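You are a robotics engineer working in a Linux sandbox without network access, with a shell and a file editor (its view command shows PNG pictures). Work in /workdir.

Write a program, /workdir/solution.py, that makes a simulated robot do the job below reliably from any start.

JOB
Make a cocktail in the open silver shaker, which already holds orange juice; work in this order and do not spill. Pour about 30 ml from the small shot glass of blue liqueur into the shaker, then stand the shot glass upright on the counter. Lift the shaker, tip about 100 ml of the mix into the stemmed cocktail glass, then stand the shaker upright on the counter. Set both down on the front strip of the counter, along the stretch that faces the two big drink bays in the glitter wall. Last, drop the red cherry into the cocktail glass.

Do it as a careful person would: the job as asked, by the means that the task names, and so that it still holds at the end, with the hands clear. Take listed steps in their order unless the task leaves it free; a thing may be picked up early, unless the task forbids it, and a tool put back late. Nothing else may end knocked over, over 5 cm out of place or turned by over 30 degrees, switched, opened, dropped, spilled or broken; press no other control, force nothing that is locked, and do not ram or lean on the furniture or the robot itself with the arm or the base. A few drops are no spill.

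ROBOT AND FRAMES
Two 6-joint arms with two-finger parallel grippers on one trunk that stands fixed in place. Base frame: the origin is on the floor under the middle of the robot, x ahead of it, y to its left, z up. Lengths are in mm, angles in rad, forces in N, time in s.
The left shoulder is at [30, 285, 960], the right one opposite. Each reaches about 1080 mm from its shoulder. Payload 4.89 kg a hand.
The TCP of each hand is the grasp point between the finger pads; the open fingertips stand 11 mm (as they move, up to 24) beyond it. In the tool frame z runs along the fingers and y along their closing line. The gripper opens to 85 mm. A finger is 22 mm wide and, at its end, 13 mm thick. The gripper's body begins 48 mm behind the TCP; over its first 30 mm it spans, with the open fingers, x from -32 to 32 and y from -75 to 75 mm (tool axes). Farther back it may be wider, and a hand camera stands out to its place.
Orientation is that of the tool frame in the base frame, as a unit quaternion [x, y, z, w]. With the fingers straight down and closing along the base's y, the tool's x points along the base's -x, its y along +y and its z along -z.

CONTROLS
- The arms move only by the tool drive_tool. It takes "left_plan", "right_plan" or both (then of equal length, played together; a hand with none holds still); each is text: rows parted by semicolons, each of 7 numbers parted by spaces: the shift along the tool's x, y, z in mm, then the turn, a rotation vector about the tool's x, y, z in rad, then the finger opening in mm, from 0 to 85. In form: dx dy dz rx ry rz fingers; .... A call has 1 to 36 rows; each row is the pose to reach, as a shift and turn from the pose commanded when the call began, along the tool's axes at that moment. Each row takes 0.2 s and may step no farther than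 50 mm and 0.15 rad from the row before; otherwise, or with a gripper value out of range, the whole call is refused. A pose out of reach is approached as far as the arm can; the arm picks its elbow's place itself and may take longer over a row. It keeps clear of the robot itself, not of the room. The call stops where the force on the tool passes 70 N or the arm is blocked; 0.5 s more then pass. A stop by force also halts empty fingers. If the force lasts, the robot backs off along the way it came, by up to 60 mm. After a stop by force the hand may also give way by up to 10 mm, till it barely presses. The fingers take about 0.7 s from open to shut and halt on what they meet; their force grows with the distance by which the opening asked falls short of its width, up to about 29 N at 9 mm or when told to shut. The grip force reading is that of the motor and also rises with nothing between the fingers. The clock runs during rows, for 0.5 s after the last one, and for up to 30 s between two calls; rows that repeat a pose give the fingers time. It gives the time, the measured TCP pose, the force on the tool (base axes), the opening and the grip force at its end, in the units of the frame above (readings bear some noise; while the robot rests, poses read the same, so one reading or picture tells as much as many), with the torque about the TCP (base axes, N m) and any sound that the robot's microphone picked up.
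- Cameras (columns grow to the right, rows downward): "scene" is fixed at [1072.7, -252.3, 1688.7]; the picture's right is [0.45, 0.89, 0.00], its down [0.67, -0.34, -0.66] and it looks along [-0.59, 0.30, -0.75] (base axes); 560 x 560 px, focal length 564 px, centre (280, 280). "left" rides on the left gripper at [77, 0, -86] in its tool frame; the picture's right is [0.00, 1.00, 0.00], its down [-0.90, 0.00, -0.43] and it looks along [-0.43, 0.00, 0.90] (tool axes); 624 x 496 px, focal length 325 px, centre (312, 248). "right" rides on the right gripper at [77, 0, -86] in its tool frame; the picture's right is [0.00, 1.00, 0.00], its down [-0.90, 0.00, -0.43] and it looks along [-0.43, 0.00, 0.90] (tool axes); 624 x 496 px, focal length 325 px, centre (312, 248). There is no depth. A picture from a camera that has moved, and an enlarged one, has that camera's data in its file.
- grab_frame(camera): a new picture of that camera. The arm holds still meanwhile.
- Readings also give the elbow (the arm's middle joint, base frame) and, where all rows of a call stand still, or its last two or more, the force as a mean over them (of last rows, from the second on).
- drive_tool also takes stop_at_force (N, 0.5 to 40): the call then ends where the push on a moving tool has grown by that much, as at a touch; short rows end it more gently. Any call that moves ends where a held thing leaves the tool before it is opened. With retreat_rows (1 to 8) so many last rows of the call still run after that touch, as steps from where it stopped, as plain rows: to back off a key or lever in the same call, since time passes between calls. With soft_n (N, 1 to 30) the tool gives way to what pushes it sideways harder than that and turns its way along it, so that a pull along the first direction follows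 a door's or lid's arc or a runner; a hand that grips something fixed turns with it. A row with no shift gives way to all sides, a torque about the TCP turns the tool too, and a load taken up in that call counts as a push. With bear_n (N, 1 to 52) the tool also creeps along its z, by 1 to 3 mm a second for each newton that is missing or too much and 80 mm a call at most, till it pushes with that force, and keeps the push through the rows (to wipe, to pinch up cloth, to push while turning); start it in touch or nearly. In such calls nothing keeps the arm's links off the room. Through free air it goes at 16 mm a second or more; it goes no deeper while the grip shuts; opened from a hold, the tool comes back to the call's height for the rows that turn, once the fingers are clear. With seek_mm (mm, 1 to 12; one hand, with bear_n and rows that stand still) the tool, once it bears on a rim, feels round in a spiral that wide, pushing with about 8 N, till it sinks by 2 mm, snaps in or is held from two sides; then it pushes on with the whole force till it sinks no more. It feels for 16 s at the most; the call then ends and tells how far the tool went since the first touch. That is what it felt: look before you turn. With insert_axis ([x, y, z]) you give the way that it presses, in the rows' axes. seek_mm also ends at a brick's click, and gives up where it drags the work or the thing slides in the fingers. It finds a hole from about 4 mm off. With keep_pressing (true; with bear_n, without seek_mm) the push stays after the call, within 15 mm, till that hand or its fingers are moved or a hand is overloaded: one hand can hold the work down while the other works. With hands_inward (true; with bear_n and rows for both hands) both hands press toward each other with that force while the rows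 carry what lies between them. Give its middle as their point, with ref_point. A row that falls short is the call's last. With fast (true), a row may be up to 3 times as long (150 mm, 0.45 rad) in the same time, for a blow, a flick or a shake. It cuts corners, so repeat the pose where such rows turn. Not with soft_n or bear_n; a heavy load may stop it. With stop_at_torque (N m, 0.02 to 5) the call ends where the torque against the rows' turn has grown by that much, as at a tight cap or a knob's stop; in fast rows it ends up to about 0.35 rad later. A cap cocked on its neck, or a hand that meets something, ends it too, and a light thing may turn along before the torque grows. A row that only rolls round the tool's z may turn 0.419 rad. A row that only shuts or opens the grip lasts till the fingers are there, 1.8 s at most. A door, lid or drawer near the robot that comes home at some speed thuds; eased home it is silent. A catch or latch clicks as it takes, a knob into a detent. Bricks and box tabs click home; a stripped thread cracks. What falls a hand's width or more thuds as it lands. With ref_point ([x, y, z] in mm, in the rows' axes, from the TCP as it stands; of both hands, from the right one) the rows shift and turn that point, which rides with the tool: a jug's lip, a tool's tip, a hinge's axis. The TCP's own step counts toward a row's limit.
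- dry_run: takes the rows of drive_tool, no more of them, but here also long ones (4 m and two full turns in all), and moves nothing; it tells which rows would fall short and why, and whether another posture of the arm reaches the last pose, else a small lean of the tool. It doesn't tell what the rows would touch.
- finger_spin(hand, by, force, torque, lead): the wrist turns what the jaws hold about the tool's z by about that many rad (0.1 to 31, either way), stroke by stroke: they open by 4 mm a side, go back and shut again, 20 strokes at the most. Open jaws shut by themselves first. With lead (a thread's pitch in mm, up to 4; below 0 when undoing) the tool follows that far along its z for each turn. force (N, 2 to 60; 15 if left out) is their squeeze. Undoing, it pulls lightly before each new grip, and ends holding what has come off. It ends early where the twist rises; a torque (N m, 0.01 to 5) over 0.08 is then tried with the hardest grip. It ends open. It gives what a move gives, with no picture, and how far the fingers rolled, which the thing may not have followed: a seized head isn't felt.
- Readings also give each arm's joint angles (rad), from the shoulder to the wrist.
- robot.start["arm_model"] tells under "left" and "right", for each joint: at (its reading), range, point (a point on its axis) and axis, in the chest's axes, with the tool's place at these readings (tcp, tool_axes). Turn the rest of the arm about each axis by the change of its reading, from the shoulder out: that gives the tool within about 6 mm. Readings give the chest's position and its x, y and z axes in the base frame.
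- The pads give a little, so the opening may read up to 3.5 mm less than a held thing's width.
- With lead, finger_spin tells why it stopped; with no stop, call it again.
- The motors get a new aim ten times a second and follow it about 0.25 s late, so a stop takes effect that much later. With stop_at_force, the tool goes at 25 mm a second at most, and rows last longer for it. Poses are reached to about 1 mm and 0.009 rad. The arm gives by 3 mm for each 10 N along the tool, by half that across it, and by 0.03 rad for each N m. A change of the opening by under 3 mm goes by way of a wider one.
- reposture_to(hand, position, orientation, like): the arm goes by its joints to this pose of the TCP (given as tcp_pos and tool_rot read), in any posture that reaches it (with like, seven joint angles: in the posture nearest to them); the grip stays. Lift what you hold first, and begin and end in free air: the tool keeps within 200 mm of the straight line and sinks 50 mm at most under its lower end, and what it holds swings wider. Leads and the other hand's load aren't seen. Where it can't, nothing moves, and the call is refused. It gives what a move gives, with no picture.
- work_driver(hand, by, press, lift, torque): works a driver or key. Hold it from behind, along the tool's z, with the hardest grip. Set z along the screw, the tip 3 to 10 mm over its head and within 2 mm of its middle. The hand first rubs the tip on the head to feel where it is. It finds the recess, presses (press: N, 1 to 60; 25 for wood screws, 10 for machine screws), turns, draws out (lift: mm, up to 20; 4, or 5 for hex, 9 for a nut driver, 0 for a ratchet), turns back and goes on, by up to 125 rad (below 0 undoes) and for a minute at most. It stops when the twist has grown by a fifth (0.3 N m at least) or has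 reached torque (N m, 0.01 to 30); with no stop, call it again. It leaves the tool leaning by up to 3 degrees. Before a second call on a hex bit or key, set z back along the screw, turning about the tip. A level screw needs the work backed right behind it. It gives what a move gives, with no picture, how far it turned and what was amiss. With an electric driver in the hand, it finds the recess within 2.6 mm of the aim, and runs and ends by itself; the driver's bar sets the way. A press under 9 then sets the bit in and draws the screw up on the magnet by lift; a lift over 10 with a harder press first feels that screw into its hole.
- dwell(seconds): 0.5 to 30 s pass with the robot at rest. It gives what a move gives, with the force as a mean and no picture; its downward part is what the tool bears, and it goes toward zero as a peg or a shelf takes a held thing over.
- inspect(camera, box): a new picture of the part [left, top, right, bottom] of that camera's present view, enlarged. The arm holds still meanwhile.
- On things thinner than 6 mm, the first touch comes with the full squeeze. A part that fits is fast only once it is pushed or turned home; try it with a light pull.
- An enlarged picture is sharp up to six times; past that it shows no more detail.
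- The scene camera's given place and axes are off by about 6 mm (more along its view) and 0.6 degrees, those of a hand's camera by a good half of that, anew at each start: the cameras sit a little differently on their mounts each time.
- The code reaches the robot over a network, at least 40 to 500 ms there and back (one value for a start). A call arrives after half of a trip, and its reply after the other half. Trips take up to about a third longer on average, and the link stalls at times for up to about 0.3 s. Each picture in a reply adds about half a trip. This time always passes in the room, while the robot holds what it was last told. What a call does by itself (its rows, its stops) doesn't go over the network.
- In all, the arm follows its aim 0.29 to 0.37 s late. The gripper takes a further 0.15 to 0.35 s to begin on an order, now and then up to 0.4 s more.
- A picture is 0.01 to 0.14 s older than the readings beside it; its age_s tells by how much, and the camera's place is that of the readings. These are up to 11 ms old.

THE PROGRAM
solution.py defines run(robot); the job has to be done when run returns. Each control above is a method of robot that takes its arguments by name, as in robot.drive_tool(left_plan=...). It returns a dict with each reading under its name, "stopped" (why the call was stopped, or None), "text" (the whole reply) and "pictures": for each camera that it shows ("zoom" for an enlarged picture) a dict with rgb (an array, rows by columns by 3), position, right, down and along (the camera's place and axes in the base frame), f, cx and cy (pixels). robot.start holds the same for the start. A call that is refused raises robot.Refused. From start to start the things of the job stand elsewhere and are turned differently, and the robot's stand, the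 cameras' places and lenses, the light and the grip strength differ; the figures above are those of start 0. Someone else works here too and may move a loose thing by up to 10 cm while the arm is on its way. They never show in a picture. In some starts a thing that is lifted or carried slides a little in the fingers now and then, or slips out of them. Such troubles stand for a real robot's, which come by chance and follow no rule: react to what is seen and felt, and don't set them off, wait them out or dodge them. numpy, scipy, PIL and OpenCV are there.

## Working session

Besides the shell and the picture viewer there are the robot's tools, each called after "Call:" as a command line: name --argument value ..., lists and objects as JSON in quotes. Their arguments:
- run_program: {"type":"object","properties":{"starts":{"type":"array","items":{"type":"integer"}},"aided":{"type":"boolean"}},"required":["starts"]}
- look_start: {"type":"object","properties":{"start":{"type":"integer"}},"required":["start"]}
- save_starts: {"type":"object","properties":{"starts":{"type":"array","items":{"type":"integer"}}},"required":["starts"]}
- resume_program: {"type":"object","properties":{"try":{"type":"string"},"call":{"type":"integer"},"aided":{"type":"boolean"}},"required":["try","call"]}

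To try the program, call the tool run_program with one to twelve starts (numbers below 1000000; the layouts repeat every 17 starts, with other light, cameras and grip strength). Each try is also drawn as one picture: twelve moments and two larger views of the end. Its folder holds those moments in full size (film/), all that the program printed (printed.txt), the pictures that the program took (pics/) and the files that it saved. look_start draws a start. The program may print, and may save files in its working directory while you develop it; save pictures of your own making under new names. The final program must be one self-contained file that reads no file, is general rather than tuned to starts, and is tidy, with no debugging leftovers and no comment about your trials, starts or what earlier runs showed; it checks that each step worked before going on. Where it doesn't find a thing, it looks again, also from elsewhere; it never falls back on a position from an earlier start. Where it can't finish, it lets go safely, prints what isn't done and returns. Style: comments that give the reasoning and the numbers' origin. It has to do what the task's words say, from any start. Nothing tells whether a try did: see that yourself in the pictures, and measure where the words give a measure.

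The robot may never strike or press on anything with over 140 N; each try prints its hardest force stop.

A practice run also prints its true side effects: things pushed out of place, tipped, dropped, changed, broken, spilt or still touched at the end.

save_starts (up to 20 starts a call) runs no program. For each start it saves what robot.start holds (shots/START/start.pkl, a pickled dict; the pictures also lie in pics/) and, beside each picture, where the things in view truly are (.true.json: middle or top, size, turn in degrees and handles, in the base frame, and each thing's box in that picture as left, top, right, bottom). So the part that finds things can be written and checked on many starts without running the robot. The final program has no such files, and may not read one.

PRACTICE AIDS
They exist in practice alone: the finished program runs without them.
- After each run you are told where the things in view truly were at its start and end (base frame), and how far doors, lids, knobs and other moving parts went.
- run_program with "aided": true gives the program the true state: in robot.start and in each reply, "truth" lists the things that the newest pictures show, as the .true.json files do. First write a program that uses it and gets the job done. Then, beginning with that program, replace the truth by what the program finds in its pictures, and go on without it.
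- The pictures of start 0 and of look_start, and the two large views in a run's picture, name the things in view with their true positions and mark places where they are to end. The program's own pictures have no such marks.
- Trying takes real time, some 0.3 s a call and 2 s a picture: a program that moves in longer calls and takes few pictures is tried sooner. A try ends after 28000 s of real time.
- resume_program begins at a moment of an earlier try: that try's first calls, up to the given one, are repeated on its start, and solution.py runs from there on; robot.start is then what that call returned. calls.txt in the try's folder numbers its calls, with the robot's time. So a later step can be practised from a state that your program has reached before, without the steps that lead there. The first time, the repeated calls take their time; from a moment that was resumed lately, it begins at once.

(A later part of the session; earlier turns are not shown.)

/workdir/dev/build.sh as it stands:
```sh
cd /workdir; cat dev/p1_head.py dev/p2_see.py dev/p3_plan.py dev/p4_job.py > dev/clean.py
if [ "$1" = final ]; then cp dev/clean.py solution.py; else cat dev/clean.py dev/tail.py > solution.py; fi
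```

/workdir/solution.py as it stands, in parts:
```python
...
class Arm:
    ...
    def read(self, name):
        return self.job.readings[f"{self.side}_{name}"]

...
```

```bash
cd /workdir && cat dev/p3_plan.py
```

```text
# ------------------------------------------------------- the robot's geometry

# The left arm of robot.start["arm_model"]; the right one is its mirror image.
SHOULDER = np.array([60.0, 420.0, 960.0])
UPPER_ARM, FOREARM, WRIST_OFFSET, WRIST, TOOL = 425.0, 392.0, 134.0, 100.0, 242.0
JOINT_LOW = np.array([-2.967, -1.658, 0.035, -1.152, -2.967, -3.054])
JOINT_HIGH = np.array([2.967, 1.955, 2.862, 4.765, 2.967, 3.054])
MIRROR = np.diag([1.0, -1.0, 1.0])
CAMERA, CAMERA_LEAN = np.array([77.0, 0.0, -86.0]), rad(25.5)
OPEN = 85.0

Pose = namedtuple("Pose", "p R")
# A held thing: the middle of its foot and its axes, in the tool's frame.
Load = namedtuple("Load", "kind offset rot")


def tool_rot(azimuth, pitch, flipped):
    """Fingers toward an azimuth and pitched down. In the wrist's flipped posture,
    which suits a level hand, the camera is on top; otherwise it is underneath."""
    z = math.cos(pitch) * heading(azimuth) - math.sin(pitch) * UP
    x = (math.sin(pitch) * heading(azimuth) + math.cos(pitch) * UP) * (1 if flipped else -1)
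    return np.column_stack([x, np.cross(z, x), z])


def shifted(pose, shift):
    return Pose(pose.p + shift, pose.R)


def solve_arm(side, flipped, pose):
    """Joint angles for a pose and balls (x, y, z, radius) round the links, or None."""
    mirror = np.eye(3) if side == "left" else MIRROR
    p, rot = mirror @ pose.p, mirror @ pose.R @ mirror
    wrist = p - TOOL * rot[:, 2]
    w = wrist - SHOULDER
    span = math.hypot(w[0], w[1])
    if span < WRIST_OFFSET + 50:
        return None
    pan = math.atan2(w[1], w[0]) + math.asin(WRIST_OFFSET / span)
    out, across = heading(pan), heading(pan + math.pi / 2)
    # In the arm's plane the wrist turns about y, x and z in turn.
    q = np.array([out, across, UP]) @ rot * [-1, 1, -1]
    a, b, c = math.atan2(q[0, 2], q[2, 2]), math.asin(np.clip(-q[1, 2], -1, 1)), math.atan2(q[1, 0], q[1, 1])
    if flipped:
        a, b, c = a + math.pi, -math.pi - b, c + math.pi
    u, v = w @ out - WRIST * math.cos(a), w[2] + WRIST * math.sin(a)
    cosine = (u * u + v * v - UPPER_ARM ** 2 - FOREARM ** 2) / (2 * UPPER_ARM * FOREARM)
    if abs(cosine) > 1:
        return None
    bend = math.acos(cosine)
    lift = math.atan2(u, v) - math.atan2(FOREARM * math.sin(bend), UPPER_ARM + FOREARM * math.cos(bend))
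    joints = np.array([-pan, lift, bend, wrap(lift + bend - a, 1.8), wrap(b + math.pi / 2), wrap(c)])
    elbow = SHOULDER + UPPER_ARM * (math.sin(lift) * out + math.cos(lift) * UP)
    end = SHOULDER + u * out + v * UP
    knee = end - WRIST_OFFSET * across
    inner = -WRIST_OFFSET * across
    balls = [(SHOULDER, 75), (SHOULDER + inner, 75), ((SHOULDER + elbow) / 2 + inner, 55),
             (elbow + inner, 70), (elbow, 70)]
    balls += [(elbow + t * (end - elbow), 45) for t in (0.25, 0.45, 0.65, 0.82)]
    balls += [(end, 56), ((end + knee) / 2, 48), (knee, 56), ((knee + wrist) / 2, 46), (wrist, 52),
              (p - 190 * rot[:, 2], 42), (p - 145 * rot[:, 2], 44)]
    return joints, np.array([[*(mirror @ centre), r] for centre, r in balls])


def joint_room(joints):
    """The least angle to a joint's end, a stretched elbow or a wrist in line."""
    return min((joints - JOINT_LOW).min(), (JOINT_HIGH - joints).min(),
               joints[2] - 0.2, abs(math.sin(joints[4])) - 0.25)


def fingertip(opening):
    """The fingers swing on arcs, so they reach farther beyond the TCP as they shut."""
    return float(np.interp(opening, (0, 20, 47, 71, 85), (24, 23.5, 20.5, 15.5, 11)))


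@functools.lru_cache(maxsize=None)
def hand_parts(opening):
    """Points on the boxes that bound the hand, in the tool's frame, the fingers first.

    Sizes are from the robot's description and from pictures of the hand; the
    knuckles stay 75 mm out however far the fingers shut.
    """
    gap, tip = opening / 2, fingertip(opening)
    side = [((-11, 11), (gap, gap + 13), (tip - 38, tip)),
            ((-14, 14), (gap, gap + 18), (tip - 50, tip - 32)),
            ((-19, 19), (gap - 6, gap + 32), (tip - 68, tip - 46)),
            ((-14, 14), (42, 75), (-95, -40))]
    boxes = [(x, (s * y[0], s * y[1]), z) for x, y, z in side for s in (1, -1)]
    boxes += [((-32, 32), (-42, 42), (-80, -48)), ((-38, 38), (-42, 42), (-130, -80)),
              ((-70, -38), (-24, 24), (-135, -80)), ((60, 98), (-16, 16), (-120, -78))]
    parts = []
    for k, box in enumerate(boxes):
        lines = [np.linspace(a, b, int(abs(b - a) / (13 if k < 2 else 22)) + 2) for a, b in box]
        parts.append(np.stack(np.meshgrid(*lines), axis=-1).reshape(-1, 3))
    return parts


@functools.lru_cache(maxsize=None)
def skin(kind):
    """Points on a thing's outside, in its own frame."""
    rings = np.linspace(0, height(kind), int(height(kind) / 16) + 2)
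    return np.array([z * UP + radius(kind, z) * heading(a)
                     for z in rings for a in np.linspace(0, 2 * math.pi, 16, endpoint=False)])


def load_points(load, pose):
    return pose.p + (load.offset + skin(load.kind) @ load.rot.T) @ pose.R.T


def holding_at(load, foot, rot):
    """The tool's pose that puts a held thing's foot and axes there."""
    tool = rot @ load.rot.T
    return Pose(foot - tool @ load.offset, tool)


def pour_pose(load, azimuth, side, lip, tilt):
    """The held vessel tilted toward azimuth + side, the low point of its rim at lip."""
    way = heading(azimuth + side)
    lean = turn(tilt * np.cross(UP, way))
    foot = lip - lean @ (height(load.kind) * UP + SHAPES[load.kind].r[-1] * way)
    return holding_at(load, foot, lean @ turn(azimuth * UP))


def between(a, b, other_way=False):
    """A straight move as (function of 0..1, length, angle); it swings about the
    vertical as far as it can, so what is held upright stays upright."""
    x, y, z, w = Rotation.from_matrix(b.R @ a.R.T).as_quat()
    swing = wrap(2 * math.atan2(z, w))
    if other_way:
        swing -= math.copysign(2 * math.pi, swing)
    rest = Rotation.from_matrix(turn(-swing * UP) @ b.R @ a.R.T).as_rotvec()
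    return (lambda t: Pose(a.p + t * (b.p - a.p), turn(t * swing * UP) @ turn(t * rest) @ a.R),
            float(np.linalg.norm(b.p - a.p)), math.hypot(swing, np.linalg.norm(rest)))


# ------------------------------------------------------------------- planning

# How an arm is set for a move: its posture, the fingers' opening, what it holds.
Setup = namedtuple("Setup", "side flipped opening load")
# A grasp: the poses on the way in, the last being the hold, and the first move with the thing.
Grasp = namedtuple("Grasp", "setup load way lift")
Pour = namedtuple("Pour", "azimuth side raised")

CEILING = 1560.0  # the bottles hang from about 1650 mm up
BLOCKED = -1000.0
TILT_CLEAR = rad(55)  # the shaker, about a quarter full, stays dry-lipped up to here
SHOT_TILT_MOST, SHAKER_TILT_MOST = rad(66), rad(85)


def park_pose(setup):
    """High up before the arm's own shoulder, clear of the counter and the other arm."""
    y = 430.0 if setup.side == "left" else -430.0
    if setup.load and setup.load.kind != CHERRY:
        return holding_at(setup.load, at((600, 0.8 * y), 210), np.eye(3))
    if setup.flipped:
        return Pose(np.array([520.0, 0.8 * y, 1150.0]), tool_rot(0, 0.55, True))
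    return Pose(np.array([450.0, y, 1210.0]), tool_rot(0, rad(90), False))


def arm_balls(setup, pose):
    """Balls round an arm with its hand and load, for the other arm to keep off."""
    hand = [(0, 0, -15, 58), (0, 40, -60, 48), (0, -40, -60, 48), (-25, 0, -105, 55), (75, 0, -100, 35)]
    hand = np.array(hand, float)
    if setup.load:
        z = np.linspace(0, height(setup.load.kind), 4)
        centres = setup.load.offset + np.outer(z, setup.load.rot[:, 2])
        hand = np.vstack([hand, np.column_stack([centres, radius(setup.load.kind, z) + 4])])
    hand[:, :3] = pose.p + hand[:, :3] @ pose.R.T
    solved = solve_arm(setup.side, setup.flipped, pose)
    return np.vstack([solved[1], hand]) if solved else hand


def ball_gap(a, b):
    return float((np.linalg.norm(a[:, None, :3] - b[:, :3], axis=2) - a[:, 3:] - b[:, 3]).min())


def bearing(side, xy):
    """The azimuth in which an arm points when its wrist is near xy."""
    sign = 1 if side == "left" else -1
    x, y = xy[0] - SHOULDER[0], sign * xy[1] - SHOULDER[1]
    return sign * (math.atan2(y, x) + math.asin(WRIST_OFFSET / math.hypot(x, y)))


def camera_pose(target, azimuth, elevation, distance, flipped):
    """The tool's pose whose camera has the target 14 degrees above its middle, clear of the fingers."""
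    lean = (CAMERA_LEAN - rad(14)) * (-1 if flipped else 1)
    rot = tool_rot(azimuth, elevation + lean, flipped)
    ray = math.cos(elevation) * heading(azimuth) - math.sin(elevation) * UP
    return Pose(target - distance * ray - rot @ CAMERA, rot)


class Bar:
    """What is known of the counter, and the plans that fit among the things on it."""

    def __init__(self, edge, bays):
        self.edge, self.bays = edge, bays
        self.low, self.high = np.array([edge - 10, -600.0]), np.array([edge + 500, 700.0])
        self.grid = Grid(self.low, self.high, 2.0)
        self.things = {}  # the job's things that stand on the counter: kind -> xy
        self.others = []  # (kind, xy) of the tumblers and the jigger
        self.flat = []  # (height, distance over the grid to what is flat and that high)
        self.seen = None

    def rims(self, but):
        """(kind, xy) of all that stands here and has a rim, but for one thing."""
        return [(kind, xy) for kind, xy in [*self.things.items(), *self.others] if kind not in (but, CHERRY)]

    def map_clutter(self, views):
        grid = Grid(self.low, self.high, 1.5)
        self.others = [(kind, xy) for kind in ("tumbler", "jigger")
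                       for xy, _ in peaks(rim_scores(views, kind, grid), grid, 0.44, 40, 5)
                       if all(np.linalg.norm(xy - place) > 25 for place in self.things.values())]
        heights, self.seen = low_clutter(views, self.grid)
        xy = self.grid.points(0)[..., :2]
        heights[xy[..., 0] < self.edge + 25] = 0
        for kind, place in self.things.items():  # these move, and have shapes of their own
            heights[np.linalg.norm(xy - place, axis=2) < (15 if kind == CHERRY else 45)] = 0
        self.flat = [(top, ndimage.distance_transform_edt(heights <= under) * self.grid.step)
                     for under, top in ((0, 6), (6, 16), (16, 30), (30, 45)) if (heights > under).any()]

    def gap_to_things(self, balls, skip=()):
        """The least distance from these balls to anything that stands on the counter."""
        balls = balls[balls[:, 2] - balls[:, 3] < COUNTER + height(SHAKER) + 45]
        if len(balls) == 0:
            return 45.0
        xy, z, r = balls[:, :2], balls[:, 2] - COUNTER, balls[:, 3]
        gap = 45.0
        for kind, place in [t for t in self.things.items() if t[0] not in skip] + self.others:
            side = np.hypot(*(xy - place).T) - radius(kind, z)
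            over = z - height(kind)
            apart = np.where((side > 0) & (over > 0), np.hypot(side, over), np.maximum(side, over))
            gap = min(gap, (apart - r).min())
        index = np.round((xy - self.low) / self.grid.step).astype(int)
        i, j = np.clip(index, 0, (len(self.grid.x) - 1, len(self.grid.y) - 1)).T
        for top, distance in self.flat:
            apart = np.where(distance[i, j] > 0, np.hypot(distance[i, j], np.maximum(z - top, 0)), z - top)
            gap = min(gap, (apart - r).min())
        return float(gap)

    def room(self, setup, poses, skip=(), rival=None):
        """The tightest clearance over some poses, up to 45 mm; BLOCKED if out of reach.

        Things named in skip are meant to be approached. rival is the other arm's balls.
        The fingers and the load may touch the counter; the rest of the arm may not.
        """
        solved = []
        for pose in poses:
            solved.append(solve_arm(setup.side, setup.flipped, pose))
            if solved[-1] is None or joint_room(solved[-1][0]) < 0.08:
                return BLOCKED
        parts = hand_parts(round(setup.opening))
        hand, fingers = np.vstack(parts), len(parts[0]) + len(parts[1])
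        gap = 45.0
        for pose, (joints, links) in zip(poses, solved):
            points = pose.p + hand @ pose.R.T
            if setup.load:
                points = np.vstack([load_points(setup.load, pose), points])
            balls = np.vstack([np.column_stack([points, np.zeros(len(points))]), links[5:]])
            body = balls[len(points) - len(hand) + fingers:]
            gap = min(gap, self.gap_to_things(balls, skip), (body[:, 2] - body[:, 3]).min() - COUNTER,
                      CEILING - (links[:, 2] + links[:, 3]).max(),
                      ball_gap(balls[:len(points):3], links[:10]) - 10,  # hand against its own arm
                      ball_gap(links[11:], links[:3]))
            if rival is not None:
                gap = min(gap, ball_gap(arm_balls(setup, pose), rival) - 25)
            if gap < -20:
                break
        return gap

    def merit(self, setup, poses, skip=(), rival=None, enough=20.0):
        """Clearance up to what is enough, with a little for being far from the joints' ends."""
        gap = self.room(setup, poses, skip, rival)
        if gap < -20:
            return BLOCKED
        ease = min(joint_room(solve_arm(setup.side, setup.flipped, pose)[0]) for pose in poses)
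        return min(gap, enough) + 10 * (min(ease, 0.5) - 0.5)

    def route(self, setup, start, goal, rival):
        """Straight legs from start to goal: direct, or over the things; None if there is none.

        The way keeps 20 mm from everything, or near a tight end as much as that end has.
        """
        ends = [(max(self.room(setup, [pose], (), rival), -30), pose.p) for pose in (start, goal)]
        if ends[1][0] < min(self.room(setup, [goal]), 3):
            return None  # the other arm is there
        choices = [[start, goal]]
        for top in (1010.0, 1070.0, 1130.0, 1200.0):
            a, b = (shifted(pose, max(top - pose.p[2], 0) * UP) for pose in (start, goal))
            choices.append([start, a, b, goal])
        # Far out the arm cannot rise much, so it may have to draw in first.
        choices.append([start, shifted(start, 60 * UP), park_pose(setup), goal])

        def free(leg, widening):
            move, length, angle = leg
            for pose in map(move, np.linspace(0, 1, int(max(length / 25, angle / 0.12)) + 2)[1:]):
                need = min(20.0, *(room - 2 + widening * np.linalg.norm(pose.p - p) for room, p in ends))
                if self.room(setup, [pose], (), rival) < need:
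                    return False
            return True

        for widening, stops in itertools.product((0.15, 0.0), choices):
            legs = []
            for a, b in zip(stops, stops[1:]):
                leg = next((leg for leg in (between(a, b), between(a, b, True)) if free(leg, widening)), None)
                if leg is None:
                    break
                legs.append(leg)
            else:
                return [leg for leg in legs if leg[1] > 0.3 or leg[2] > 0.003]
        return None

    def grasp(self, side, kind, azimuth, pitch, level):
        """The grasp of a thing with the TCP, or for the cherry the tips, at a level over the counter."""
        xy, flipped = self.things[kind], kind == SHAKER
        rot = tool_rot(azimuth, pitch, flipped)
        p, z = at(xy, level), rot[:, 2]
        if kind == CHERRY:  # the tips reach past its middle, their lowest corner 2.5 mm over the counter
            past = 7 + 4 * math.cos(pitch)
            p = p - (fingertip(19) - past) * z + (past * math.sin(pitch) + 11 * math.cos(pitch) - 7) * UP
        load = Load(kind, rot.T @ (at(xy, 0) - p), rot.T @ turn(azimuth * UP))
        # The hand stops twice on its way in: for a wide look, and where its tips are just clear.
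        if kind == SHAKER:  # the camera must stay over the rim to judge how far off that is
            stops = [at(xy, 185) - 70 * heading(azimuth), at(xy, 135) - 58 * heading(azimuth)]
        else:
            stops = [p - 85 * z, p - (52 if kind == SHOT else 30) * z]
        # The cherry may lie under the cocktail glass's bowl, so it leaves the way the hand came.
        lift = -45 * z if kind == CHERRY else 40 * UP
        return Grasp(Setup(side, flipped, 48.0 if kind == CHERRY else OPEN, None), load,
                     [Pose(stop, rot) for stop in (*stops, p)], lift)

    def grasp_merit(self, grasp, rival):
        look, near, hold = grasp.way
        poses = [hold, shifted(hold, (near.p - hold.p) / 2), near, look]
        poses += [shifted(hold, share * grasp.lift) for share in (1, 2.7)]
        return self.merit(grasp.setup, poses, (grasp.load.kind,), rival)

    def pour_poses(self, load, pour, tilts):
        """The tool's poses at these tilts of a pour into the vessel that is next in line."""
        way, poses = heading(pour.azimuth + pour.side), []
        for tilt in tilts:
            degrees = math.degrees(tilt)
            if load.kind == SHOT:
                # A thin stream clings to the wall and leaves from the foot, and drops fly
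                # 20 mm ahead. So both lip and foot are kept over the 81 mm mouth, the foot
                # 7 mm above it.
                ahead = np.interp(degrees, (0, 15, 25, 40, 47, 55), (14, 6, 8, 16, 17, 14))
                over = 7 + height(SHOT) * math.cos(tilt) - 6.2 * math.sin(tilt)
                lip = at(self.things[SHAKER], height(SHAKER) + over)
            else:
                # The stream lands 12 mm ahead of the lip; the foot swings back before the lip sinks.
                # On this path the lower finger passes the rim by 12 mm.
                ahead = np.interp(degrees, (0, 30, 55, 70, 80), (-45, -34, -24, -15, -10))
                over = np.interp(degrees, (0, 30, 55, 70, 80), (190, 120, 60, 31, 22))
                lip = at(self.things[GLASS], height(GLASS) + over)
            poses.append(pour_pose(load, pour.azimuth, pour.side, lip + ahead * way + pour.raised * UP, tilt))
        return poses

    def best_pour(self, setup, rival, near=None, rolls=(90, -90)):
        """(merit, Pour) for the vessel in the hand; near is the azimuth that the hand has now."""
        kind = setup.load.kind
        reach = bearing(setup.side, self.things[SHAKER if kind == SHOT else GLASS])
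        if kind == SHOT:
            # Out between the fingers. Tipping a little aside leans the hand, for more reach.
            choices = [(Pour(reach + rad(a), rad(s), 0.0), 0.15 * abs(s))
                       for s in (0, 20, -20, 35, -35) for a in range(-165, 180, 15)]
            tilts, enough = np.linspace(0, SHOT_TILT_MOST, 6), 12.0
        else:
            # A roll of the wrist, so that the lower finger bears the weight.
            choices = [(Pour(reach + rad(a), rad(s), up), 0.3 * up + 0.03 * abs(a))
                       for up in (0.0, 10.0, 20.0) for s in rolls for a in range(-50, 51, 10)]
            tilts, enough = np.radians((0, 15, 30, 42, 50, 56, 62, 70, 78, 85)), 12.0
        best = (BLOCKED, None)
        for pour, cost in choices:
            if near is not None:
                cost += abs(wrap(pour.azimuth - near))
            if enough - cost <= best[0]:
                continue
            poses = self.pour_poses(setup.load, pour, tilts)
            if kind == SHOT:  # the glass is meant to come within 7 mm, the hand is not
                poses.append(shifted(poses[0], 60 * UP))
            merit = self.merit(setup._replace(load=None) if kind == SHOT else setup, poses, (), rival, enough)
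            best = max(best, (merit - cost, pour), key=lambda b: b[0])
        return best

    def best_drop(self, setup, rival):
        """(merit, pose) with the cherry just over the drink, 117 mm up, in the middle of the glass."""
        best, xy = (BLOCKED, None), self.things[GLASS]
        for pitch in (90, 75, 60):
            for a in (0, 30, -30):
                rot = tool_rot(bearing(setup.side, xy) + rad(a), rad(pitch), False)
                middle = setup.load.offset + 9.5 * setup.load.rot[:, 2]
                pose = Pose(at(xy, 138) - rot @ middle, rot)
                merit = self.merit(setup, [pose, shifted(pose, 70 * UP)], (GLASS,), rival)
                best = max(best, (merit - 0.2 * (90 - pitch) - 0.02 * abs(a), pose), key=lambda b: b[0])
        return best

    def best_grasp(self, kind, rivals):
        """The grasp that leaves most room, of those from which the thing can also be used."""
        # The shaker is held just over its middle, so that the camera sees its rim; higher only
        # to pass over a neighbour. The shot glass is held steeply, so no finger is under its lip.
        styles = {SHOT: [(60, 33, 0), (52, 33, 3), (72, 33, 4)],
                  SHAKER: [(0, 92, 0), (6, 98, 3), (8, 112, 6)],
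                  CHERRY: [(90, 9.5, 0), (78, 9.5, 3), (66, 9.5, 6), (54, 9.5, 9), (45, 9.5, 12)]}[kind]
        swings = range(-60, 61, 10) if kind == SHAKER else range(-150, 151, 15)
        best = (-12.0, None)
        for side in ("right", "left") if kind == CHERRY else ("left", "right"):
            reach = bearing(side, self.things[kind])
            for pitch, level, cost in styles:
                if 20 - cost <= best[0] + 1:
                    continue
                grasps = [self.grasp(side, kind, reach + rad(a), rad(pitch), level) for a in swings]
                merit, grasp = max(((self.grasp_merit(g, rivals[side]) - 0.02 * abs(a), g)
                                    for g, a in zip(grasps, swings)), key=lambda b: b[0])
                if merit - cost <= best[0] + 1:
                    continue
                held = grasp.setup._replace(load=grasp.load, opening=2 * radius(kind, level))
                place = self.things.pop(kind)
                use = (self.best_drop(held, rivals[side])[0] - 20 if kind == CHERRY
                       else self.best_pour(held, rivals[side])[0] - 12)
                self.things[kind] = place
                best = max(best, (merit - cost + use, grasp), key=lambda b: b[0])
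        return best[1]

    def on_strip(self, xy, margin=0.0):
        """Whether xy is on the front strip before the bays, which begins 30 mm in from the edge."""
        return (self.edge + 65 + margin <= xy[0] <= self.edge + 350 - margin
                and self.bays[0] + 60 + margin <= xy[1] <= self.bays[1] - 60 - margin)

    def best_stand(self, setup, near, azimuth, rival):
        """The pose in which to stand the held vessel on a free spot of the strip."""
        kind, spots = setup.load.kind, []
        for x in self.edge + np.arange(100.0, 261.0, 20.0):
            for y in np.arange(-400.0, 601.0, 25.0):
                xy = np.array([x, y])
                i, j = np.round((xy - self.low) / self.grid.step).astype(int)
                if not (self.on_strip(xy, 30) and self.seen[i, j]):
                    continue
                free = self.gap_to_things(np.column_stack([at(xy, 0) + skin(kind), np.zeros(len(skin(kind)))]))
                # Leave the hands room at what is still to be used.
                later = [k for k in (SHAKER, GLASS, CHERRY) if k in self.things]
                crowd = sum(max(0, 230 - np.linalg.norm(xy - self.things[k])) for k in later)
                if free > 25:
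                    spots.append((0.1 * crowd + 0.02 * np.linalg.norm(xy - near) - 0.3 * free, xy))
        best = (BLOCKED, None)
        for cost, xy in sorted(spots, key=lambda s: s[0]):
            if 20 - cost <= best[0] + 1:
                break
            reach = bearing(setup.side, xy)
            for a in [azimuth] + [reach + rad(s) for s in (0, 35, -35, 70, -70, 110, -110)]:
                pose = holding_at(setup.load, at(xy, 0), turn(a * UP))
                merit = min(self.merit(setup, [pose, shifted(pose, 120 * UP)], (), rival),
                            self.merit(setup._replace(load=None, opening=OPEN),
                                       [pose, shifted(pose, -75 * pose.R[:, 2])], (), rival))
                if merit > 5:
                    best = max(best, (merit - cost - abs(wrap(a - azimuth)), pose), key=lambda b: b[0])
        return best[1]

    def best_watch(self, setup, pourer, pour):
        """(merit, pose) for the free hand, to see into the cocktail glass past the pouring arm."""
        poses = self.pour_poses(pourer.load, pour, np.radians((0, 30, 55, 70, 85)))
        rival = np.vstack([arm_balls(pourer, pose) for pose in poses])
        screen = np.vstack([arm_balls(pourer, pose) for pose in poses[2:]])
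        xy = self.things[GLASS]
        target, reach = at(xy, height(GLASS)), bearing(setup.side, xy)
        rim = [target + 45 * heading(a) - 10 * UP for a in np.arange(12) * math.pi / 6]
        best = (BLOCKED, None)
        for distance in (300, 370, 450, 550, 680):
            if -0.03 * (distance - 300) < best[0]:
                break
            for a in range(-90, 91, 15):
                pose = camera_pose(target, reach + rad(a), rad(32), distance, setup.flipped)
                merit = self.merit(setup, [pose], (), rival, 30.0) - 30
                if merit < -25:
                    continue
                lens = pose.p + pose.R @ CAMERA
                rays = [np.column_stack([np.linspace(lens, point, 20)[1:], np.zeros(19)]) for point in rim]
                hidden = sum(ball_gap(ray, screen) < 0 for ray in rays)
                merit -= 4 * hidden + 0.03 * (distance - 300) + 0.02 * abs(a)
                best = max(best, (merit, pose), key=lambda b: b[0])
        return best
```

```bash
cd /workdir && sh dev/build.sh && python3 -c "import ast;ast.parse(open('solution.py').read())" && cat dev/lg.sh dev/ed.py
```

```text
# short log: only comments, moves and held errors
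grep -E '#|MOVED|HELD|force|block' runs/$1/log.txt | sed -E "s/ cpu 0\.[0-9]//; s/^([0-9]+ [0-9.]+) \[[0-9]+\] [a-z_]+ . [^ ]+ \[[^]]*\]/\1/; s/shot glass/shot/g; s/cocktail //g; s/, /,/g; s/ +/ /g; s/\.0([],) ])/\1/g; s/'//g; s/stopped in (row [0-9]+) [^:]*: the force on the tool changed.*/touch \1/; s/^ # //; s/HELD [a-z]+ //" | cut -c1-${2:-120} | tr '\n' '|' | fold -w 4000; echo
def sub(f,a,b):
    f='/workdir/dev/'+f; s=open(f).read(); assert s.count(a)==1,(f,a,s.count(a)); open(f,'w').write(s.replace(a,b))
def span(f,a,b,new):
    f='/workdir/dev/'+f; s=open(f).read(); i=s.index(a); j=s.index(b,i); open(f,'w').write(s[:i]+new+s[j:])
```

Call:
run_program --starts '[5,10,15,16]' --aided true

```text
start 5: the program ran to its end; ended at 92 s after 50 calls; force stops 0; side effects: shot glass tipped; spilled 40 ml or g; something was spilt; picture: runs/015_start5/film.png
truly, at the start (base frame, mm): shot glass middle [640.0, 118.0, 850.0], turned -176.0 degrees; cocktail shaker middle [712.0, -18.0, 903.0], turned 75.0 degrees; bar counter front top [780.0, 250.0, 820.0], turned -90.0 degrees; cocktail glass middle [641.0, -367.0, 890.0], turned 51.0 degrees; cocktail cherry middle [771.0, -285.0, 829.0], turned -31.0 degrees
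truly, at the end (base frame, mm): shot glass middle [659.0, 179.0, 841.0], turned 170.0 degrees; cocktail shaker middle [712.0, -18.0, 903.0], turned 75.0 degrees; bar counter front top [780.0, 250.0, 820.0], turned -90.0 degrees; cocktail glass middle [641.0, -367.0, 890.0], turned 51.0 degrees; cocktail cherry middle [771.0, -285.0, 829.0], turned -31.0 degrees
truly, parts that move: soda button slides from 0 (shut) to 4 (open) mm: -0 at the start, -0 to -0 on the way, -0 at the end; top tool unit drawer slides from 0 (shut) to 475 (open) mm: 0 at the start, 0 to 0 on the way, 0 at the end; second tool unit drawer slides from 0 (shut) to 475 (open) mm: 0 at the start, 0 to 0 on the way, 0 at the end; cola button slides from 0 (shut) to 4 (open) mm: -0 at the start, -0 to -0 on the way, -0 at the end
Trying again: the shot glass slipped out.
Not done, because the shot glass is not to be seen standing on the counter: pouring the liqueur and standing the shot glass; pouring the drink and standing the shaker; dropping in the cherry.
Poured 0 ml of liqueur and 0 ml of the mix.

start 10: the program ran to its end; ended at 213 s after 105 calls; force stops 0; side effects: none; picture: runs/015_start10/film.png
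truly, at the start (base frame, mm): shot glass middle [805.0, 190.0, 850.0], turned 104.0 degrees; cocktail shaker middle [887.0, 3.0, 903.0], turned -156.0 degrees; bar counter front top [830.0, 300.0, 820.0], turned -90.0 degrees; cocktail glass middle [827.0, -227.0, 890.0], turned -16.0 degrees; cocktail cherry middle [799.0, -365.0, 829.0], turned -96.0 degrees
truly, at the end (base frame, mm): shot glass middle [762.0, 199.0, 850.0], turned 137.0 degrees; cocktail shaker middle [862.0, 0.0, 903.0], turned -160.0 degrees; bar counter front top [830.0, 300.0, 820.0], turned -90.0 degrees; cocktail glass middle [827.0, -227.0, 890.0], turned -16.0 degrees
truly, parts that move: soda button slides from 0 (shut) to 4 (open) mm: -0 at the start, -0 to -0 on the way, -0 at the end; top tool unit drawer slides from 0 (shut) to 475 (open) mm: 0 at the start, 0 to 0 on the way, 0 at the end; second tool unit drawer slides from 0 (shut) to 475 (open) mm: 0 at the start, 0 to 0 on the way, 0 at the end
Poured 31 ml of liqueur and 102 ml of the mix.

start 15: the program ran to its end; ended at 206 s after 108 calls; force stops 0; side effects: none; picture: runs/015_start15/film.png
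truly, at the start (base frame, mm): shot glass middle [713.0, 245.0, 850.0], turned -96.0 degrees; cocktail shaker middle [749.0, 330.0, 903.0], turned 173.0 degrees; bar counter front top [780.0, 300.0, 820.0], turned -90.0 degrees; cocktail glass middle [632.0, -206.0, 890.0], turned -111.0 degrees; cocktail cherry middle [777.0, -413.0, 829.0], turned -65.0 degrees
truly, at the end (base frame, mm): shot glass middle [748.0, 100.0, 850.0], turned -89.0 degrees; cocktail shaker middle [667.0, 26.0, 903.0], turned 131.0 degrees; bar counter front top [780.0, 300.0, 820.0], turned -90.0 degrees; cocktail glass middle [632.0, -206.0, 890.0], turned -111.0 degrees; soda button middle [715.0, -490.0, 861.0], slid to -0.0 (shut 0.0, open 4.0)
truly, parts that move: soda button slides from 0 (shut) to 4 (open) mm: -0 at the start, -0 to -0 on the way, -0 at the end; cola button slides from 0 (shut) to 4 (open) mm: -0 at the start, -0 to -0 on the way, -0 at the end; top tool unit drawer slides from 0 (shut) to 475 (open) mm: 0 at the start, 0 to 0 on the way, 0 at the end; second tool unit drawer slides from 0 (shut) to 475 (open) mm: 0 at the start, 0 to 0 on the way, 0 at the end; mixer main switch turns from 0 (shut) to 90 (open) degrees: 90 at the start, 90 to 90 on the way, 90 at the end; left stock cupboard door turns from 0 (shut) to 108 (open) degrees: 0 at the start, 0 to 0 on the way, 0 at the end
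Poured 30 ml of liqueur and 100 ml of the mix.

start 16: the program ran to its end; ended at 253 s after 137 calls; force stops 0; side effects: none; picture: runs/015_start16/film.png
truly, at the start (base frame, mm): shot glass middle [792.0, 227.0, 850.0], turned 69.0 degrees; cocktail shaker middle [702.0, -5.0, 903.0], turned 100.0 degrees; bar counter front top [780.0, 350.0, 820.0], turned -90.0 degrees; cocktail glass middle [788.0, -129.0, 890.0], turned -5.0 degrees; cocktail cherry middle [641.0, -361.0, 829.0], turned -73.0 degrees
truly, at the end (base frame, mm): cocktail shaker middle [732.0, 99.0, 903.0], turned 110.0 degrees; bar counter front top [780.0, 350.0, 820.0], turned -90.0 degrees; cocktail glass middle [788.0, -129.0, 890.0], turned -5.0 degrees; soda button middle [715.0, -440.0, 861.0], slid to -0.0 (shut 0.0, open 4.0); cola button middle [715.0, -499.0, 861.0], slid to -0.0 (shut 0.0, open 4.0)
truly, parts that move: soda button slides from 0 (shut) to 4 (open) mm: -0 at the start, -0 to -0 on the way, -0 at the end; cola button slides from 0 (shut) to 4 (open) mm: -0 at the start, -0 to -0 on the way, -0 at the end; mixer main switch turns from 0 (shut) to 90 (open) degrees: 90 at the start, 90 to 90 on the way, 90 at the end
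Poured 30 ml of liqueur and 97 ml of the mix.
```

```bash
cd /workdir && cut -c1-220 runs/015_start5/log.txt | head -50; ls runs/015_start5
```

```text
1 3.4 [4] drive l new/survey/move_both [589.0, 381.0, 1232.0] 85.3   
2 3.4 [6] grab_ l new/survey/new/look [589.0, 381.0, 1232.0] 85.3   
3 3.4 [8] grab_ r new/survey/new/look [589.0, -338.0, 1228.0] 85.3   
4 7.3 [12] drive l new/survey/move_both [748.0, 171.0, 1190.0] 85.3   
5 7.3 [14] grab_ l new/survey/new/look [748.0, 171.0, 1190.0] 85.3   
6 7.3 [15] grab_ r new/survey/new/look [749.0, -149.0, 1190.0] 85.3   
7 11.5 [19] drive l new/survey/move_both [593.0, 170.0, 1231.0] 85.3   
8 11.5 [20] grab_ l new/survey/new/look [593.0, 170.0, 1231.0] 85.3   
9 11.5 [23] grab_ r new/survey/new/look [621.0, -172.0, 1231.0] 85.3   
10 19.1 [34] drive l new/survey/move_both [450.0, 430.0, 1208.0] 85.3   
   # survey (570.0, [-435.0, 975.0], 4, [[2.0, -2.0], [1.0, -2.0], [2.0, -1.0], [3.0, -1.0]]) cpu 3.4
   # best_grasp ('shot glass', 'left', [642.0, 116.0, 853.0], [0.48, -0.14, -0.87], 20.0) cpu 0.1
11 23.4 [40] drive l take/go/travel/follow [600.0, 129.0, 927.0] 85.3   
12 23.4 [42] grab_ l take/new/look [600.0, 129.0, 927.0] 85.3   
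   # spot ('shot glass', True, [1.6, -1.1]) cpu 0.3
13 25.8 [45] drive l take/close_in/straight/travel/follow [616.0, 124.0, 897.0] 85.3   
14 25.8 [47] grab_ l take/close_in/still_there/new/look [616.0, 124.0, 897.0] 85.3   
   # sight ('shot glass', [-1.3, 0.8]) cpu 0.2
15 30.1 [53] drive l take/close_in/follow [641.0, 116.0, 854.0] 85.3   
16 30.1 [55] grab_ l take/close_in/still_there/new/look [641.0, 116.0, 854.0] 85.3   
   # sight ('shot glass', [-2.1, 1.4]) cpu 0.2
17 32.4 [57] drive l take/close_in/straight/travel/follow [640.0, 118.0, 853.0] 85.3   
18 35.1 [64] drive l take/fingers/follow [640.0, 118.0, 853.0] 47.6   
19 37.1 [68] drive l take/straight/travel/follow [638.0, 118.0, 892.0] 47.6   
20 37.1 [70] grab_ l take/new/look [638.0, 118.0, 892.0] 47.6   
21 37.1 [75] grab_ l pour_shot/new/shot_ml/new/look [638.0, 118.0, 892.0] 47.6   
   # shot_ml 41.2 cpu 0.8
22 42.2 [86] drive l pour_shot/over_shaker/go/travel/follow [639.0, 118.0, 1003.0] 0.0 stopped in row 8 (left hand): the held thing left the tool; the commanded pose is now the measured one  
23 45.0 [94] drive l pour_shot/over_shaker/go/travel/follow/check_load/fingers/follow [639.0, 119.0, 1002.0] 85.3   
24 46.5 [102] drive l pour_shot/over_shaker/go/travel/follow/check_load/straight/travel/follow [638.0, 118.0, 1060.0] 85.3   
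   # best_grasp ('shot glass', 'left', [639.0, 118.0, 853.0], [0.48, -0.14, -0.87], 20.0) cpu 0.1
25 48.6 [106] drive l take/go/travel/follow [597.0, 132.0, 928.0] 85.3   
26 48.6 [111] grab_ l take/new/look [597.0, 132.0, 928.0] 85.3   
27 52.2 [116] drive l take/new/spot/new/search/go/travel/follow [587.0, 138.0, 1176.0] 85.3   
28 52.2 [119] grab_ l take/new/spot/new/search/new/look [587.0, 138.0, 1176.0] 85.3   
29 54.6 [123] drive l take/new/spot/new/search/go/travel/follow [526.0, 220.0, 1176.0] 85.3   
30 54.6 [125] grab_ l take/new/spot/new/search/new/look [526.0, 220.0, 1176.0] 85.3   
31 57.4 [129] drive l take/new/spot/new/search/go/travel/follow [531.0, 60.0, 1176.0] 85.3   
32 57.4 [131] grab_ l take/new/spot/new/search/new/look [531.0, 60.0, 1176.0] 85.3   
33 61.6 [138] drive l take/new/spot/new/search/go/travel/follow [599.0, 431.0, 1179.0] 85.3   
34 61.6 [141] grab_ l take/new/spot/new/search/new/look [599.0, 431.0, 1179.0] 85.3   
35 64.4 [144] drive l take/new/spot/new/search/go/travel/follow [776.0, 434.0, 1175.0] 85.3   
36 64.4 [148] grab_ l take/new/spot/new/search/new/look [776.0, 434.0, 1175.0] 85.3   
37 67.9 [153] drive l take/new/spot/new/search/go/travel/follow [597.0, 210.0, 1178.0] 85.3   
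38 67.9 [155] grab_ l take/new/spot/new/search/new/look [597.0, 210.0, 1178.0] 85.3   
39 70.7 [159] drive l take/new/spot/new/search/go/travel/follow [776.0, 208.0, 1179.0] 85.3   
40 70.7 [163] grab_ l take/new/spot/new/search/new/look [776.0, 208.0, 1179.0] 85.3   
41 75.0 [169] drive l take/new/spot/new/search/park/travel/follow [450.0, 430.0, 1209.0] 85.3   
42 78.7 [174] drive r take/new/spot/new/search/go/travel/follow [600.0, -78.0, 1178.0] 85.3   
43 78.7 [179] grab_ r take/new/spot/new/search/new/look [600.0, -78.0, 1178.0] 85.3   
calls.txt
film
film.png
log.txt
pics
printed.txt
solution.py
v002.pkl
v003.pkl
v005.pkl
v006.pkl
v008.pkl
v009.pkl
v012.pkl
v014.pkl
v016.pkl
v020.pkl
v021.pkl
v026.pkl
v028.pkl
v030.pkl
v032.pkl
v034.pkl
v036.pkl
v038.pkl
v040.pkl
v043.pkl
v045.pkl
v047.pkl
v049.pkl
```

View /workdir/runs/015_start5/film.png

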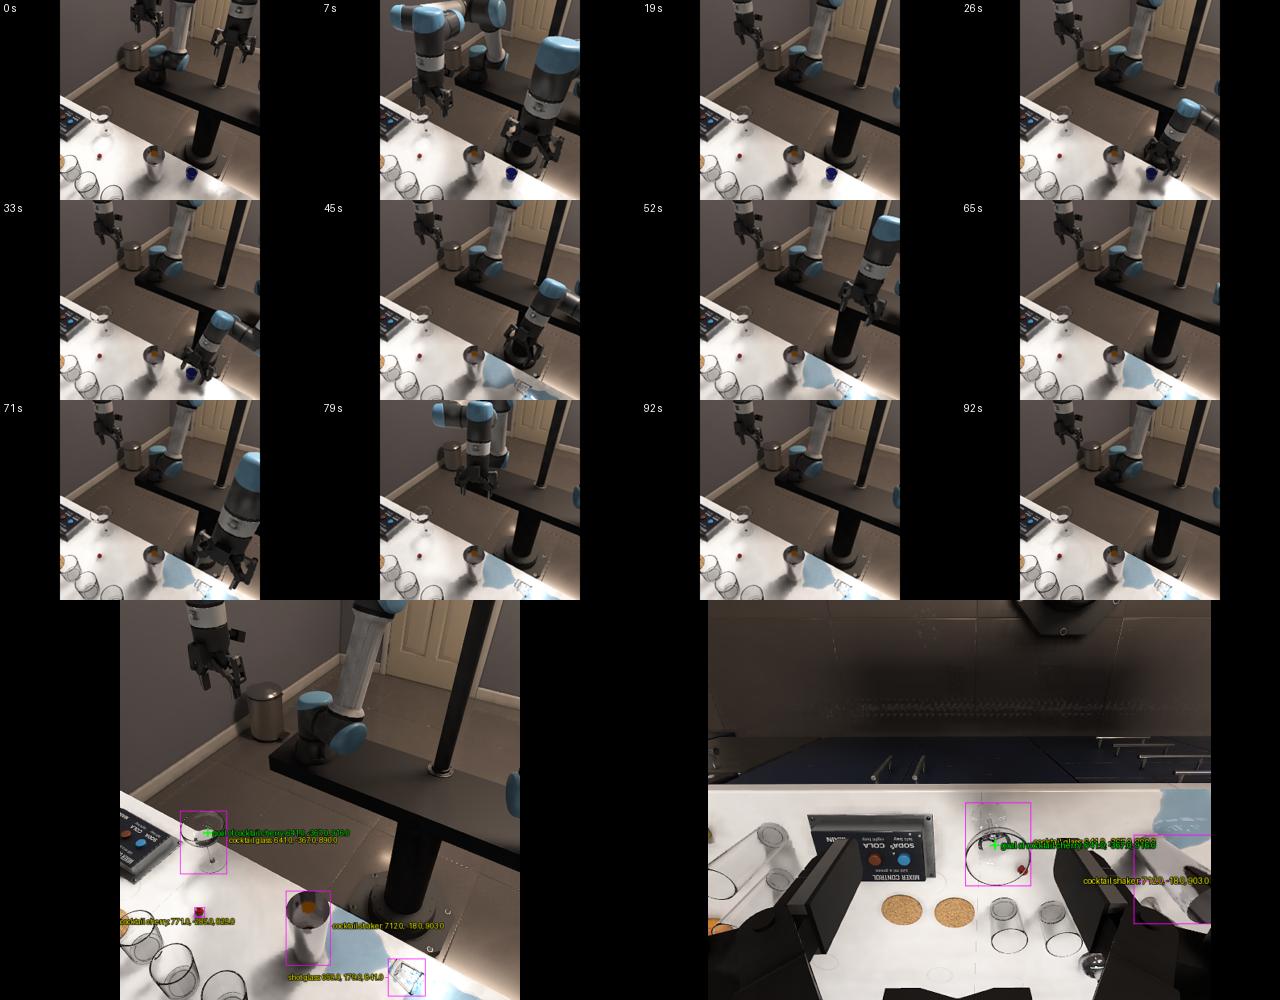

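```bash
cd /workdir && for r in 013_start5 014_start5; do echo == $r; cut -c1-200 runs/$r/log.txt | sed -n 11,40p; done; cat runs/015_start5/calls.txt | sed -n 15,26p | cut -c1-700
```

```text
== 013_start5
   # survey (570.0, [-435.0, 975.0], 4, [[2.0, -2.0], [1.0, -2.0], [2.0, -1.0], [3.0, -1.0]]) cpu 2.5
   # best_grasp ('shot glass', 'left', [642.0, 116.0, 853.0], [0.48, -0.14, -0.87], 20.0) cpu 0.1
11 22.4 [44] drive l take/go/travel/follow [601.0, 129.0, 927.0] 85.3   
12 22.4 [46] grab_ l take/new/look [601.0, 129.0, 927.0] 85.3   
   # spot ('shot glass', True, [2.0, -1.0]) cpu 0.2
13 25.3 [50] drive l take/close_in/straight/travel/follow [641.0, 117.0, 852.0] 85.3   
14 25.3 [54] grab_ l take/close_in/new/look [641.0, 117.0, 852.0] 85.3   
   # sight ('shot glass', [-1.2, 1.5]) cpu 0.1
15 28.8 [63] drive l take/fingers/follow [641.0, 117.0, 852.0] 48.4   
16 30.8 [72] drive l take/straight/travel/follow [643.0, 117.0, 894.0] 48.4   
17 30.8 [77] grab_ l take/new/look [643.0, 117.0, 894.0] 48.4   
18 30.8 [82] grab_ l pour_shot/new/shot_ml/new/look [643.0, 117.0, 894.0] 48.4   
   # shot_ml 49.3 cpu 0.7
19 38.9 [110] drive l pour_shot/over_shaker/go/travel/follow [706.0, -28.0, 1086.0] 48.4   
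20 38.9 [114] grab_ l pour_shot/over_shaker/new/look [706.0, -28.0, 1086.0] 48.4   
   # spot ('shaker', True, [0.1, -0.3]) cpu 0.0
21 42.5 [124] drive l pour_shot/over_shaker/straight/travel/follow [704.0, -28.0, 1025.0] 48.4   
22 42.5 [127] grab_ l pour_shot/over_shaker/new/look [704.0, -28.0, 1025.0] 48.4   
23 75.0 [189] dwell r pour_shot/new [448.0, -431.0, 1212.0] 85.3   
24 105.8 [244] dwell r pour_shot/new [448.0, -431.0, 1212.0] 85.3   
25 136.7 [302] dwell r pour_shot/new [448.0, -431.0, 1212.0] 85.3   
26 167.6 [356] dwell r pour_shot/new [448.0, -431.0, 1212.0] 85.3   
   # WEIGH [-1.12, -1.18, -1.18, -1.14]
27 175.8 [432] drive l pour_shot/new/tip/follow [698.0, -35.0, 1024.0] 48.1   
   # tip 56.6 cpu 0.2
28 180.8 [449] drive l pour_shot/new/tip/follow [705.0, -26.0, 1025.0] 48.1   
29 211.6 [497] dwell r pour_shot/new [448.0, -431.0, 1212.0] 85.3   
30 242.5 [546] dwell r pour_shot/new [448.0, -431.0, 1212.0] 85.3   
31 273.3 [598] dwell r pour_shot/new [448.0, -431.0, 1212.0] 85.3   
32 304.2 [651] dwell r pour_shot/new [448.0, -431.0, 1212.0] 85.3   
== 014_start5
   # survey (568.0, [-435.0, 975.0], 4, [[2.0, -2.0], [1.0, -2.0], [2.0, -1.0], [2.0, -4.0]]) cpu 2.9
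   # best_grasp ('shot glass', 'left', [642.0, 116.0, 853.0], [0.48, -0.14, -0.87], 20.0) cpu 0.1
11 22.8 [48] drive l take/go/travel/follow [601.0, 128.0, 927.0] 85.3   
12 22.8 [50] grab_ l take/new/look [601.0, 128.0, 927.0] 85.3   
   # spot ('shot glass', np.True_, [1.7, -1.3]) cpu 0.2
13 25.9 [54] drive l take/close_in/straight/travel/follow [641.0, 116.0, 852.0] 85.3   
14 25.9 [57] grab_ l take/close_in/new/look [641.0, 116.0, 852.0] 85.3   
   # sight ('shot glass', [-1.8, 1.8]) cpu 0.2
15 29.4 [66] drive l take/fingers/follow [641.0, 116.0, 852.0] 48.2   
16 31.4 [76] drive l take/straight/travel/follow [643.0, 116.0, 893.0] 48.2   
17 31.4 [82] grab_ l take/new/look [643.0, 116.0, 893.0] 48.2   
18 31.4 [87] grab_ l pour_shot/new/shot_ml/new/look [643.0, 116.0, 893.0] 48.2   
   # shot_ml 41.5 cpu 0.8
19 39.5 [114] drive l pour_shot/over_shaker/go/travel/follow [707.0, -28.0, 1086.0] 48.2   
20 39.5 [117] grab_ l pour_shot/over_shaker/new/look [707.0, -28.0, 1086.0] 48.2   
   # spot ('shaker', np.True_, [0.3, -0.6]) cpu 0.0
21 43.2 [126] drive l pour_shot/over_shaker/straight/travel/follow [705.0, -27.0, 1026.0] 48.2   
22 43.2 [128] grab_ l pour_shot/over_shaker/new/look [705.0, -27.0, 1026.0] 48.2   
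23 52.9 [230] drive l pour_shot/new/tip/follow [699.0, -35.0, 1025.0] 48.2   
24 54.3 [237] drive l pour_shot/new/tip/follow [700.0, -36.0, 1023.0] 48.2   
   # tip 61.6 cpu 0.1
25 59.6 [261] drive l pour_shot/new/tip/follow [706.0, -26.0, 1026.0] 48.2   
   # tip 0.0 cpu 0.0
26 61.4 [266] drive l pour_shot/straight/travel/follow [706.0, -25.0, 1065.0] 48.2   
27 61.4 [268] grab_ l pour_shot/new/shot_ml/new/look [706.0, -25.0, 1065.0] 48.2   
   # shot_ml 11.1 cpu 1.1
28 68.6 [282] drive l stand/go/travel/follow [789.0, 198.0, 897.0] 48.2   
29 68.6 [286] grab_ l stand/new/look [789.0, 198.0, 897.0] 48.2   
30 71.3 [291] drive l stand/lower/straight/travel/follow [788.0, 198.0, 898.0] 48.2   
31 75.7 [298] drive l stand/lower/follow [788.0, 200.0, 853.0] 48.2 stopped in row 17 (left hand): the force on the tool changed by as much as was asked; the commanded pose now lies on the row's line,
15 30.1 s drive_tool
16 30.5 s grab_frame
17 32.4 s drive_tool
18 35.1 s drive_tool
19 37.1 s drive_tool
20 37.5 s grab_frame
21 38.8 s grab_frame
22 42.2 s drive_tool
23 45.0 s drive_tool
24 46.5 s drive_tool
25 48.6 s drive_tool
26 49.1 s grab_frame
```

```bash
cd /workdir && for r in 015_start10 015_start15 015_start16; do echo == $r; sh dev/lg.sh $r 100; done
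```

```text
== 015_start10
survey (622,[-395,1015],3,[[3,-0],[1,0],[-1,-1],[1,-1]]) cpu 3.7|best_grasp (shot,left,[808,190,853],[0.61,-0.08,-0.79],20)|spot (shot,True,[2.7,0])|sight (shot,[-1.7,0.4])|sight (shot,[-2.7,0.3])|shot_ml 41.9|spot (shaker,True,[0,0.4])|sight (shaker,[-1.4,-0.5])|tip 61.2|tip 0.0|shot_ml 11.3|34 76.1 48 touch row 18|spot (shot,True,[-0,-0.6])|best_grasp (shaker,left,[887,3,912],[0.95,-0.32,0],20)|spot (shaker,True,[-0.6,-0.2])|sight (shaker,[-1.9,0.3])|plan_drink ([-23,-90],0)|spot (glass,True,[-0.6,-0.3])|tip 55.0|read_glass 0.0|tip 62.0|read_glass 0.0|tip 67.1|read_glass 0.0|tip 71.5|read_glass 0.0|tip 76.0|read_glass 48.1|tip 78.9|read_glass 87.9|tip 79.1|read_glass 89.4|tip 79.3|read_glass 96.9|tip 55.0|tip 0.0|read_glass 101.5|84 175 74.6 touch row 18|spot (shaker,True,[-1.5,-0.8])|best_grasp (cherry,right,[800,-366,846],[0,0,-1],20)|spot (cherry,True,[-0.5,-0.1])|sight (cherry,[-0.3,-0.2])|sight (cherry,[-0.3,0])|spot (glass,True,[-1.4,-0.3])|sight (glass,[-0.9,0.1])|spot (glass,True,[-1.3,-0])|
== 015_start15
survey (568,[-375,1035],4,[[4,2],[3,1],[2,-0],[4,-2]]) cpu 3.7|best_grasp (shot,left,[717,247,853],[0.37,0.33,-0.87],20)|spot (shot,True,[2.2,2.7])|sight (shot,[-1.4,-1.7])|sight (shot,[-2.4,-2.7])|shot_ml 41.5|spot (shaker,True,[1,1.3])|sight (shaker,[-1.5,-1.8])|tip 61.6|tip 0.0|shot_ml 11.8|34 70.3 48.6 touch row 18|spot (shot,True,[-0.1,-0.5])|best_grasp (shaker,left,[750,331,912],[1,0.07,0],20)|spot (shaker,True,[0.5,0.5])|sight (shaker,[-1.4,-0])|plan_drink ([-38,-90],0)|spot (glass,True,[1.9,-0.7])|tip 55.0|read_glass 0.0|tip 62.0|read_glass 0.0|tip 67.1|read_glass 0.0|tip 71.5|read_glass 0.0|tip 76.0|read_glass 43.8|tip 79.2|read_glass 82.1|tip 79.7|read_glass 87.9|tip 79.9|read_glass 92.4|tip 80.1|read_glass 95.4|tip 55.0|tip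 0.0|read_glass 100.0|87 169.1 74.2 touch row 17|spot (shaker,True,[1.1,0.3])|best_grasp (cherry,right,[781,-415,846],[0,-0,-1],11.3)|spot (cherry,True,[-0.6,-0.2])|sight (cherry,[-0.3,0.4])|sight (cherry,[-0.5,-0.1])|spot (glass,True,[1.6,-0.7])|sight (glass,[-3.6,-0.2])|spot (glass,True,[1.1,-0.7])|
== 015_start16
survey (574,[-335,1075],4,[[3,1],[1,1],[-1,-1]]) cpu 7.3|best_grasp (shot,left,[795,228,853],[0.5,-0.04,-0.87],20)|spot (shot,True,[2.2,-0.5])|sight (shot,[-1.5,0.1])|sight (shot,[-2.2,0.2])|shot_ml 41.9|spot (shaker,True,[0.8,0.2])|sight (shaker,[-0.4,-1.1])|tip 61.2|tip 0.0|shot_ml 12.1|43 85.8 47.7 touch row 18|spot (shot,True,[0.7,0.1])|search (glass,[787.8,-130.2]) cpu 1.0|best_grasp (shaker,left,[703,-5,912],[0.92,-0.4,0],20)|spot (shaker,True,[0.3,1])|sight (shaker,[-1.7,0.8])|plan_drink ([-29,-90],0)|spot (glass,True,[-0.4,-0.8])|tip 55.0|read_glass 0.0|tip 62.0|read_glass 0.0|tip 67.1|read_glass 0.0|tip 71.5|read_glass 0.0|tip 76.0|read_glass 35.7|tip 79.9|read_glass 86.4|tip 80.1|read_glass 92.4|tip 80.3|read_glass 104.7|tip 55.0|tip 0.0|read_glass 96.9|111 211 73.6 touch row 17|spot (shaker,True,[-0.1,-0.1])|best_grasp (cherry,right,[640,-362,846],[0,-0,-1],20)|spot (cherry,True,[0.3,0])|119 225 48.4 MOVED cherry [641,-361,829]->[696,-310,829]|sight (cherry,[56.2,51.2])|best_grasp (cherry,right,[698,-310,846],[0,-0,-1],20)|spot (cherry,True,[0.5,-0])|sight (cherry,[0.2,0])|sight (cherry,[-0.1,-0.1])|spot (glass,True,[-0.6,-0.4])|sight (glass,[-1.3,-0.5])|spot (glass,True,[-0.6,-0.4])|
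```

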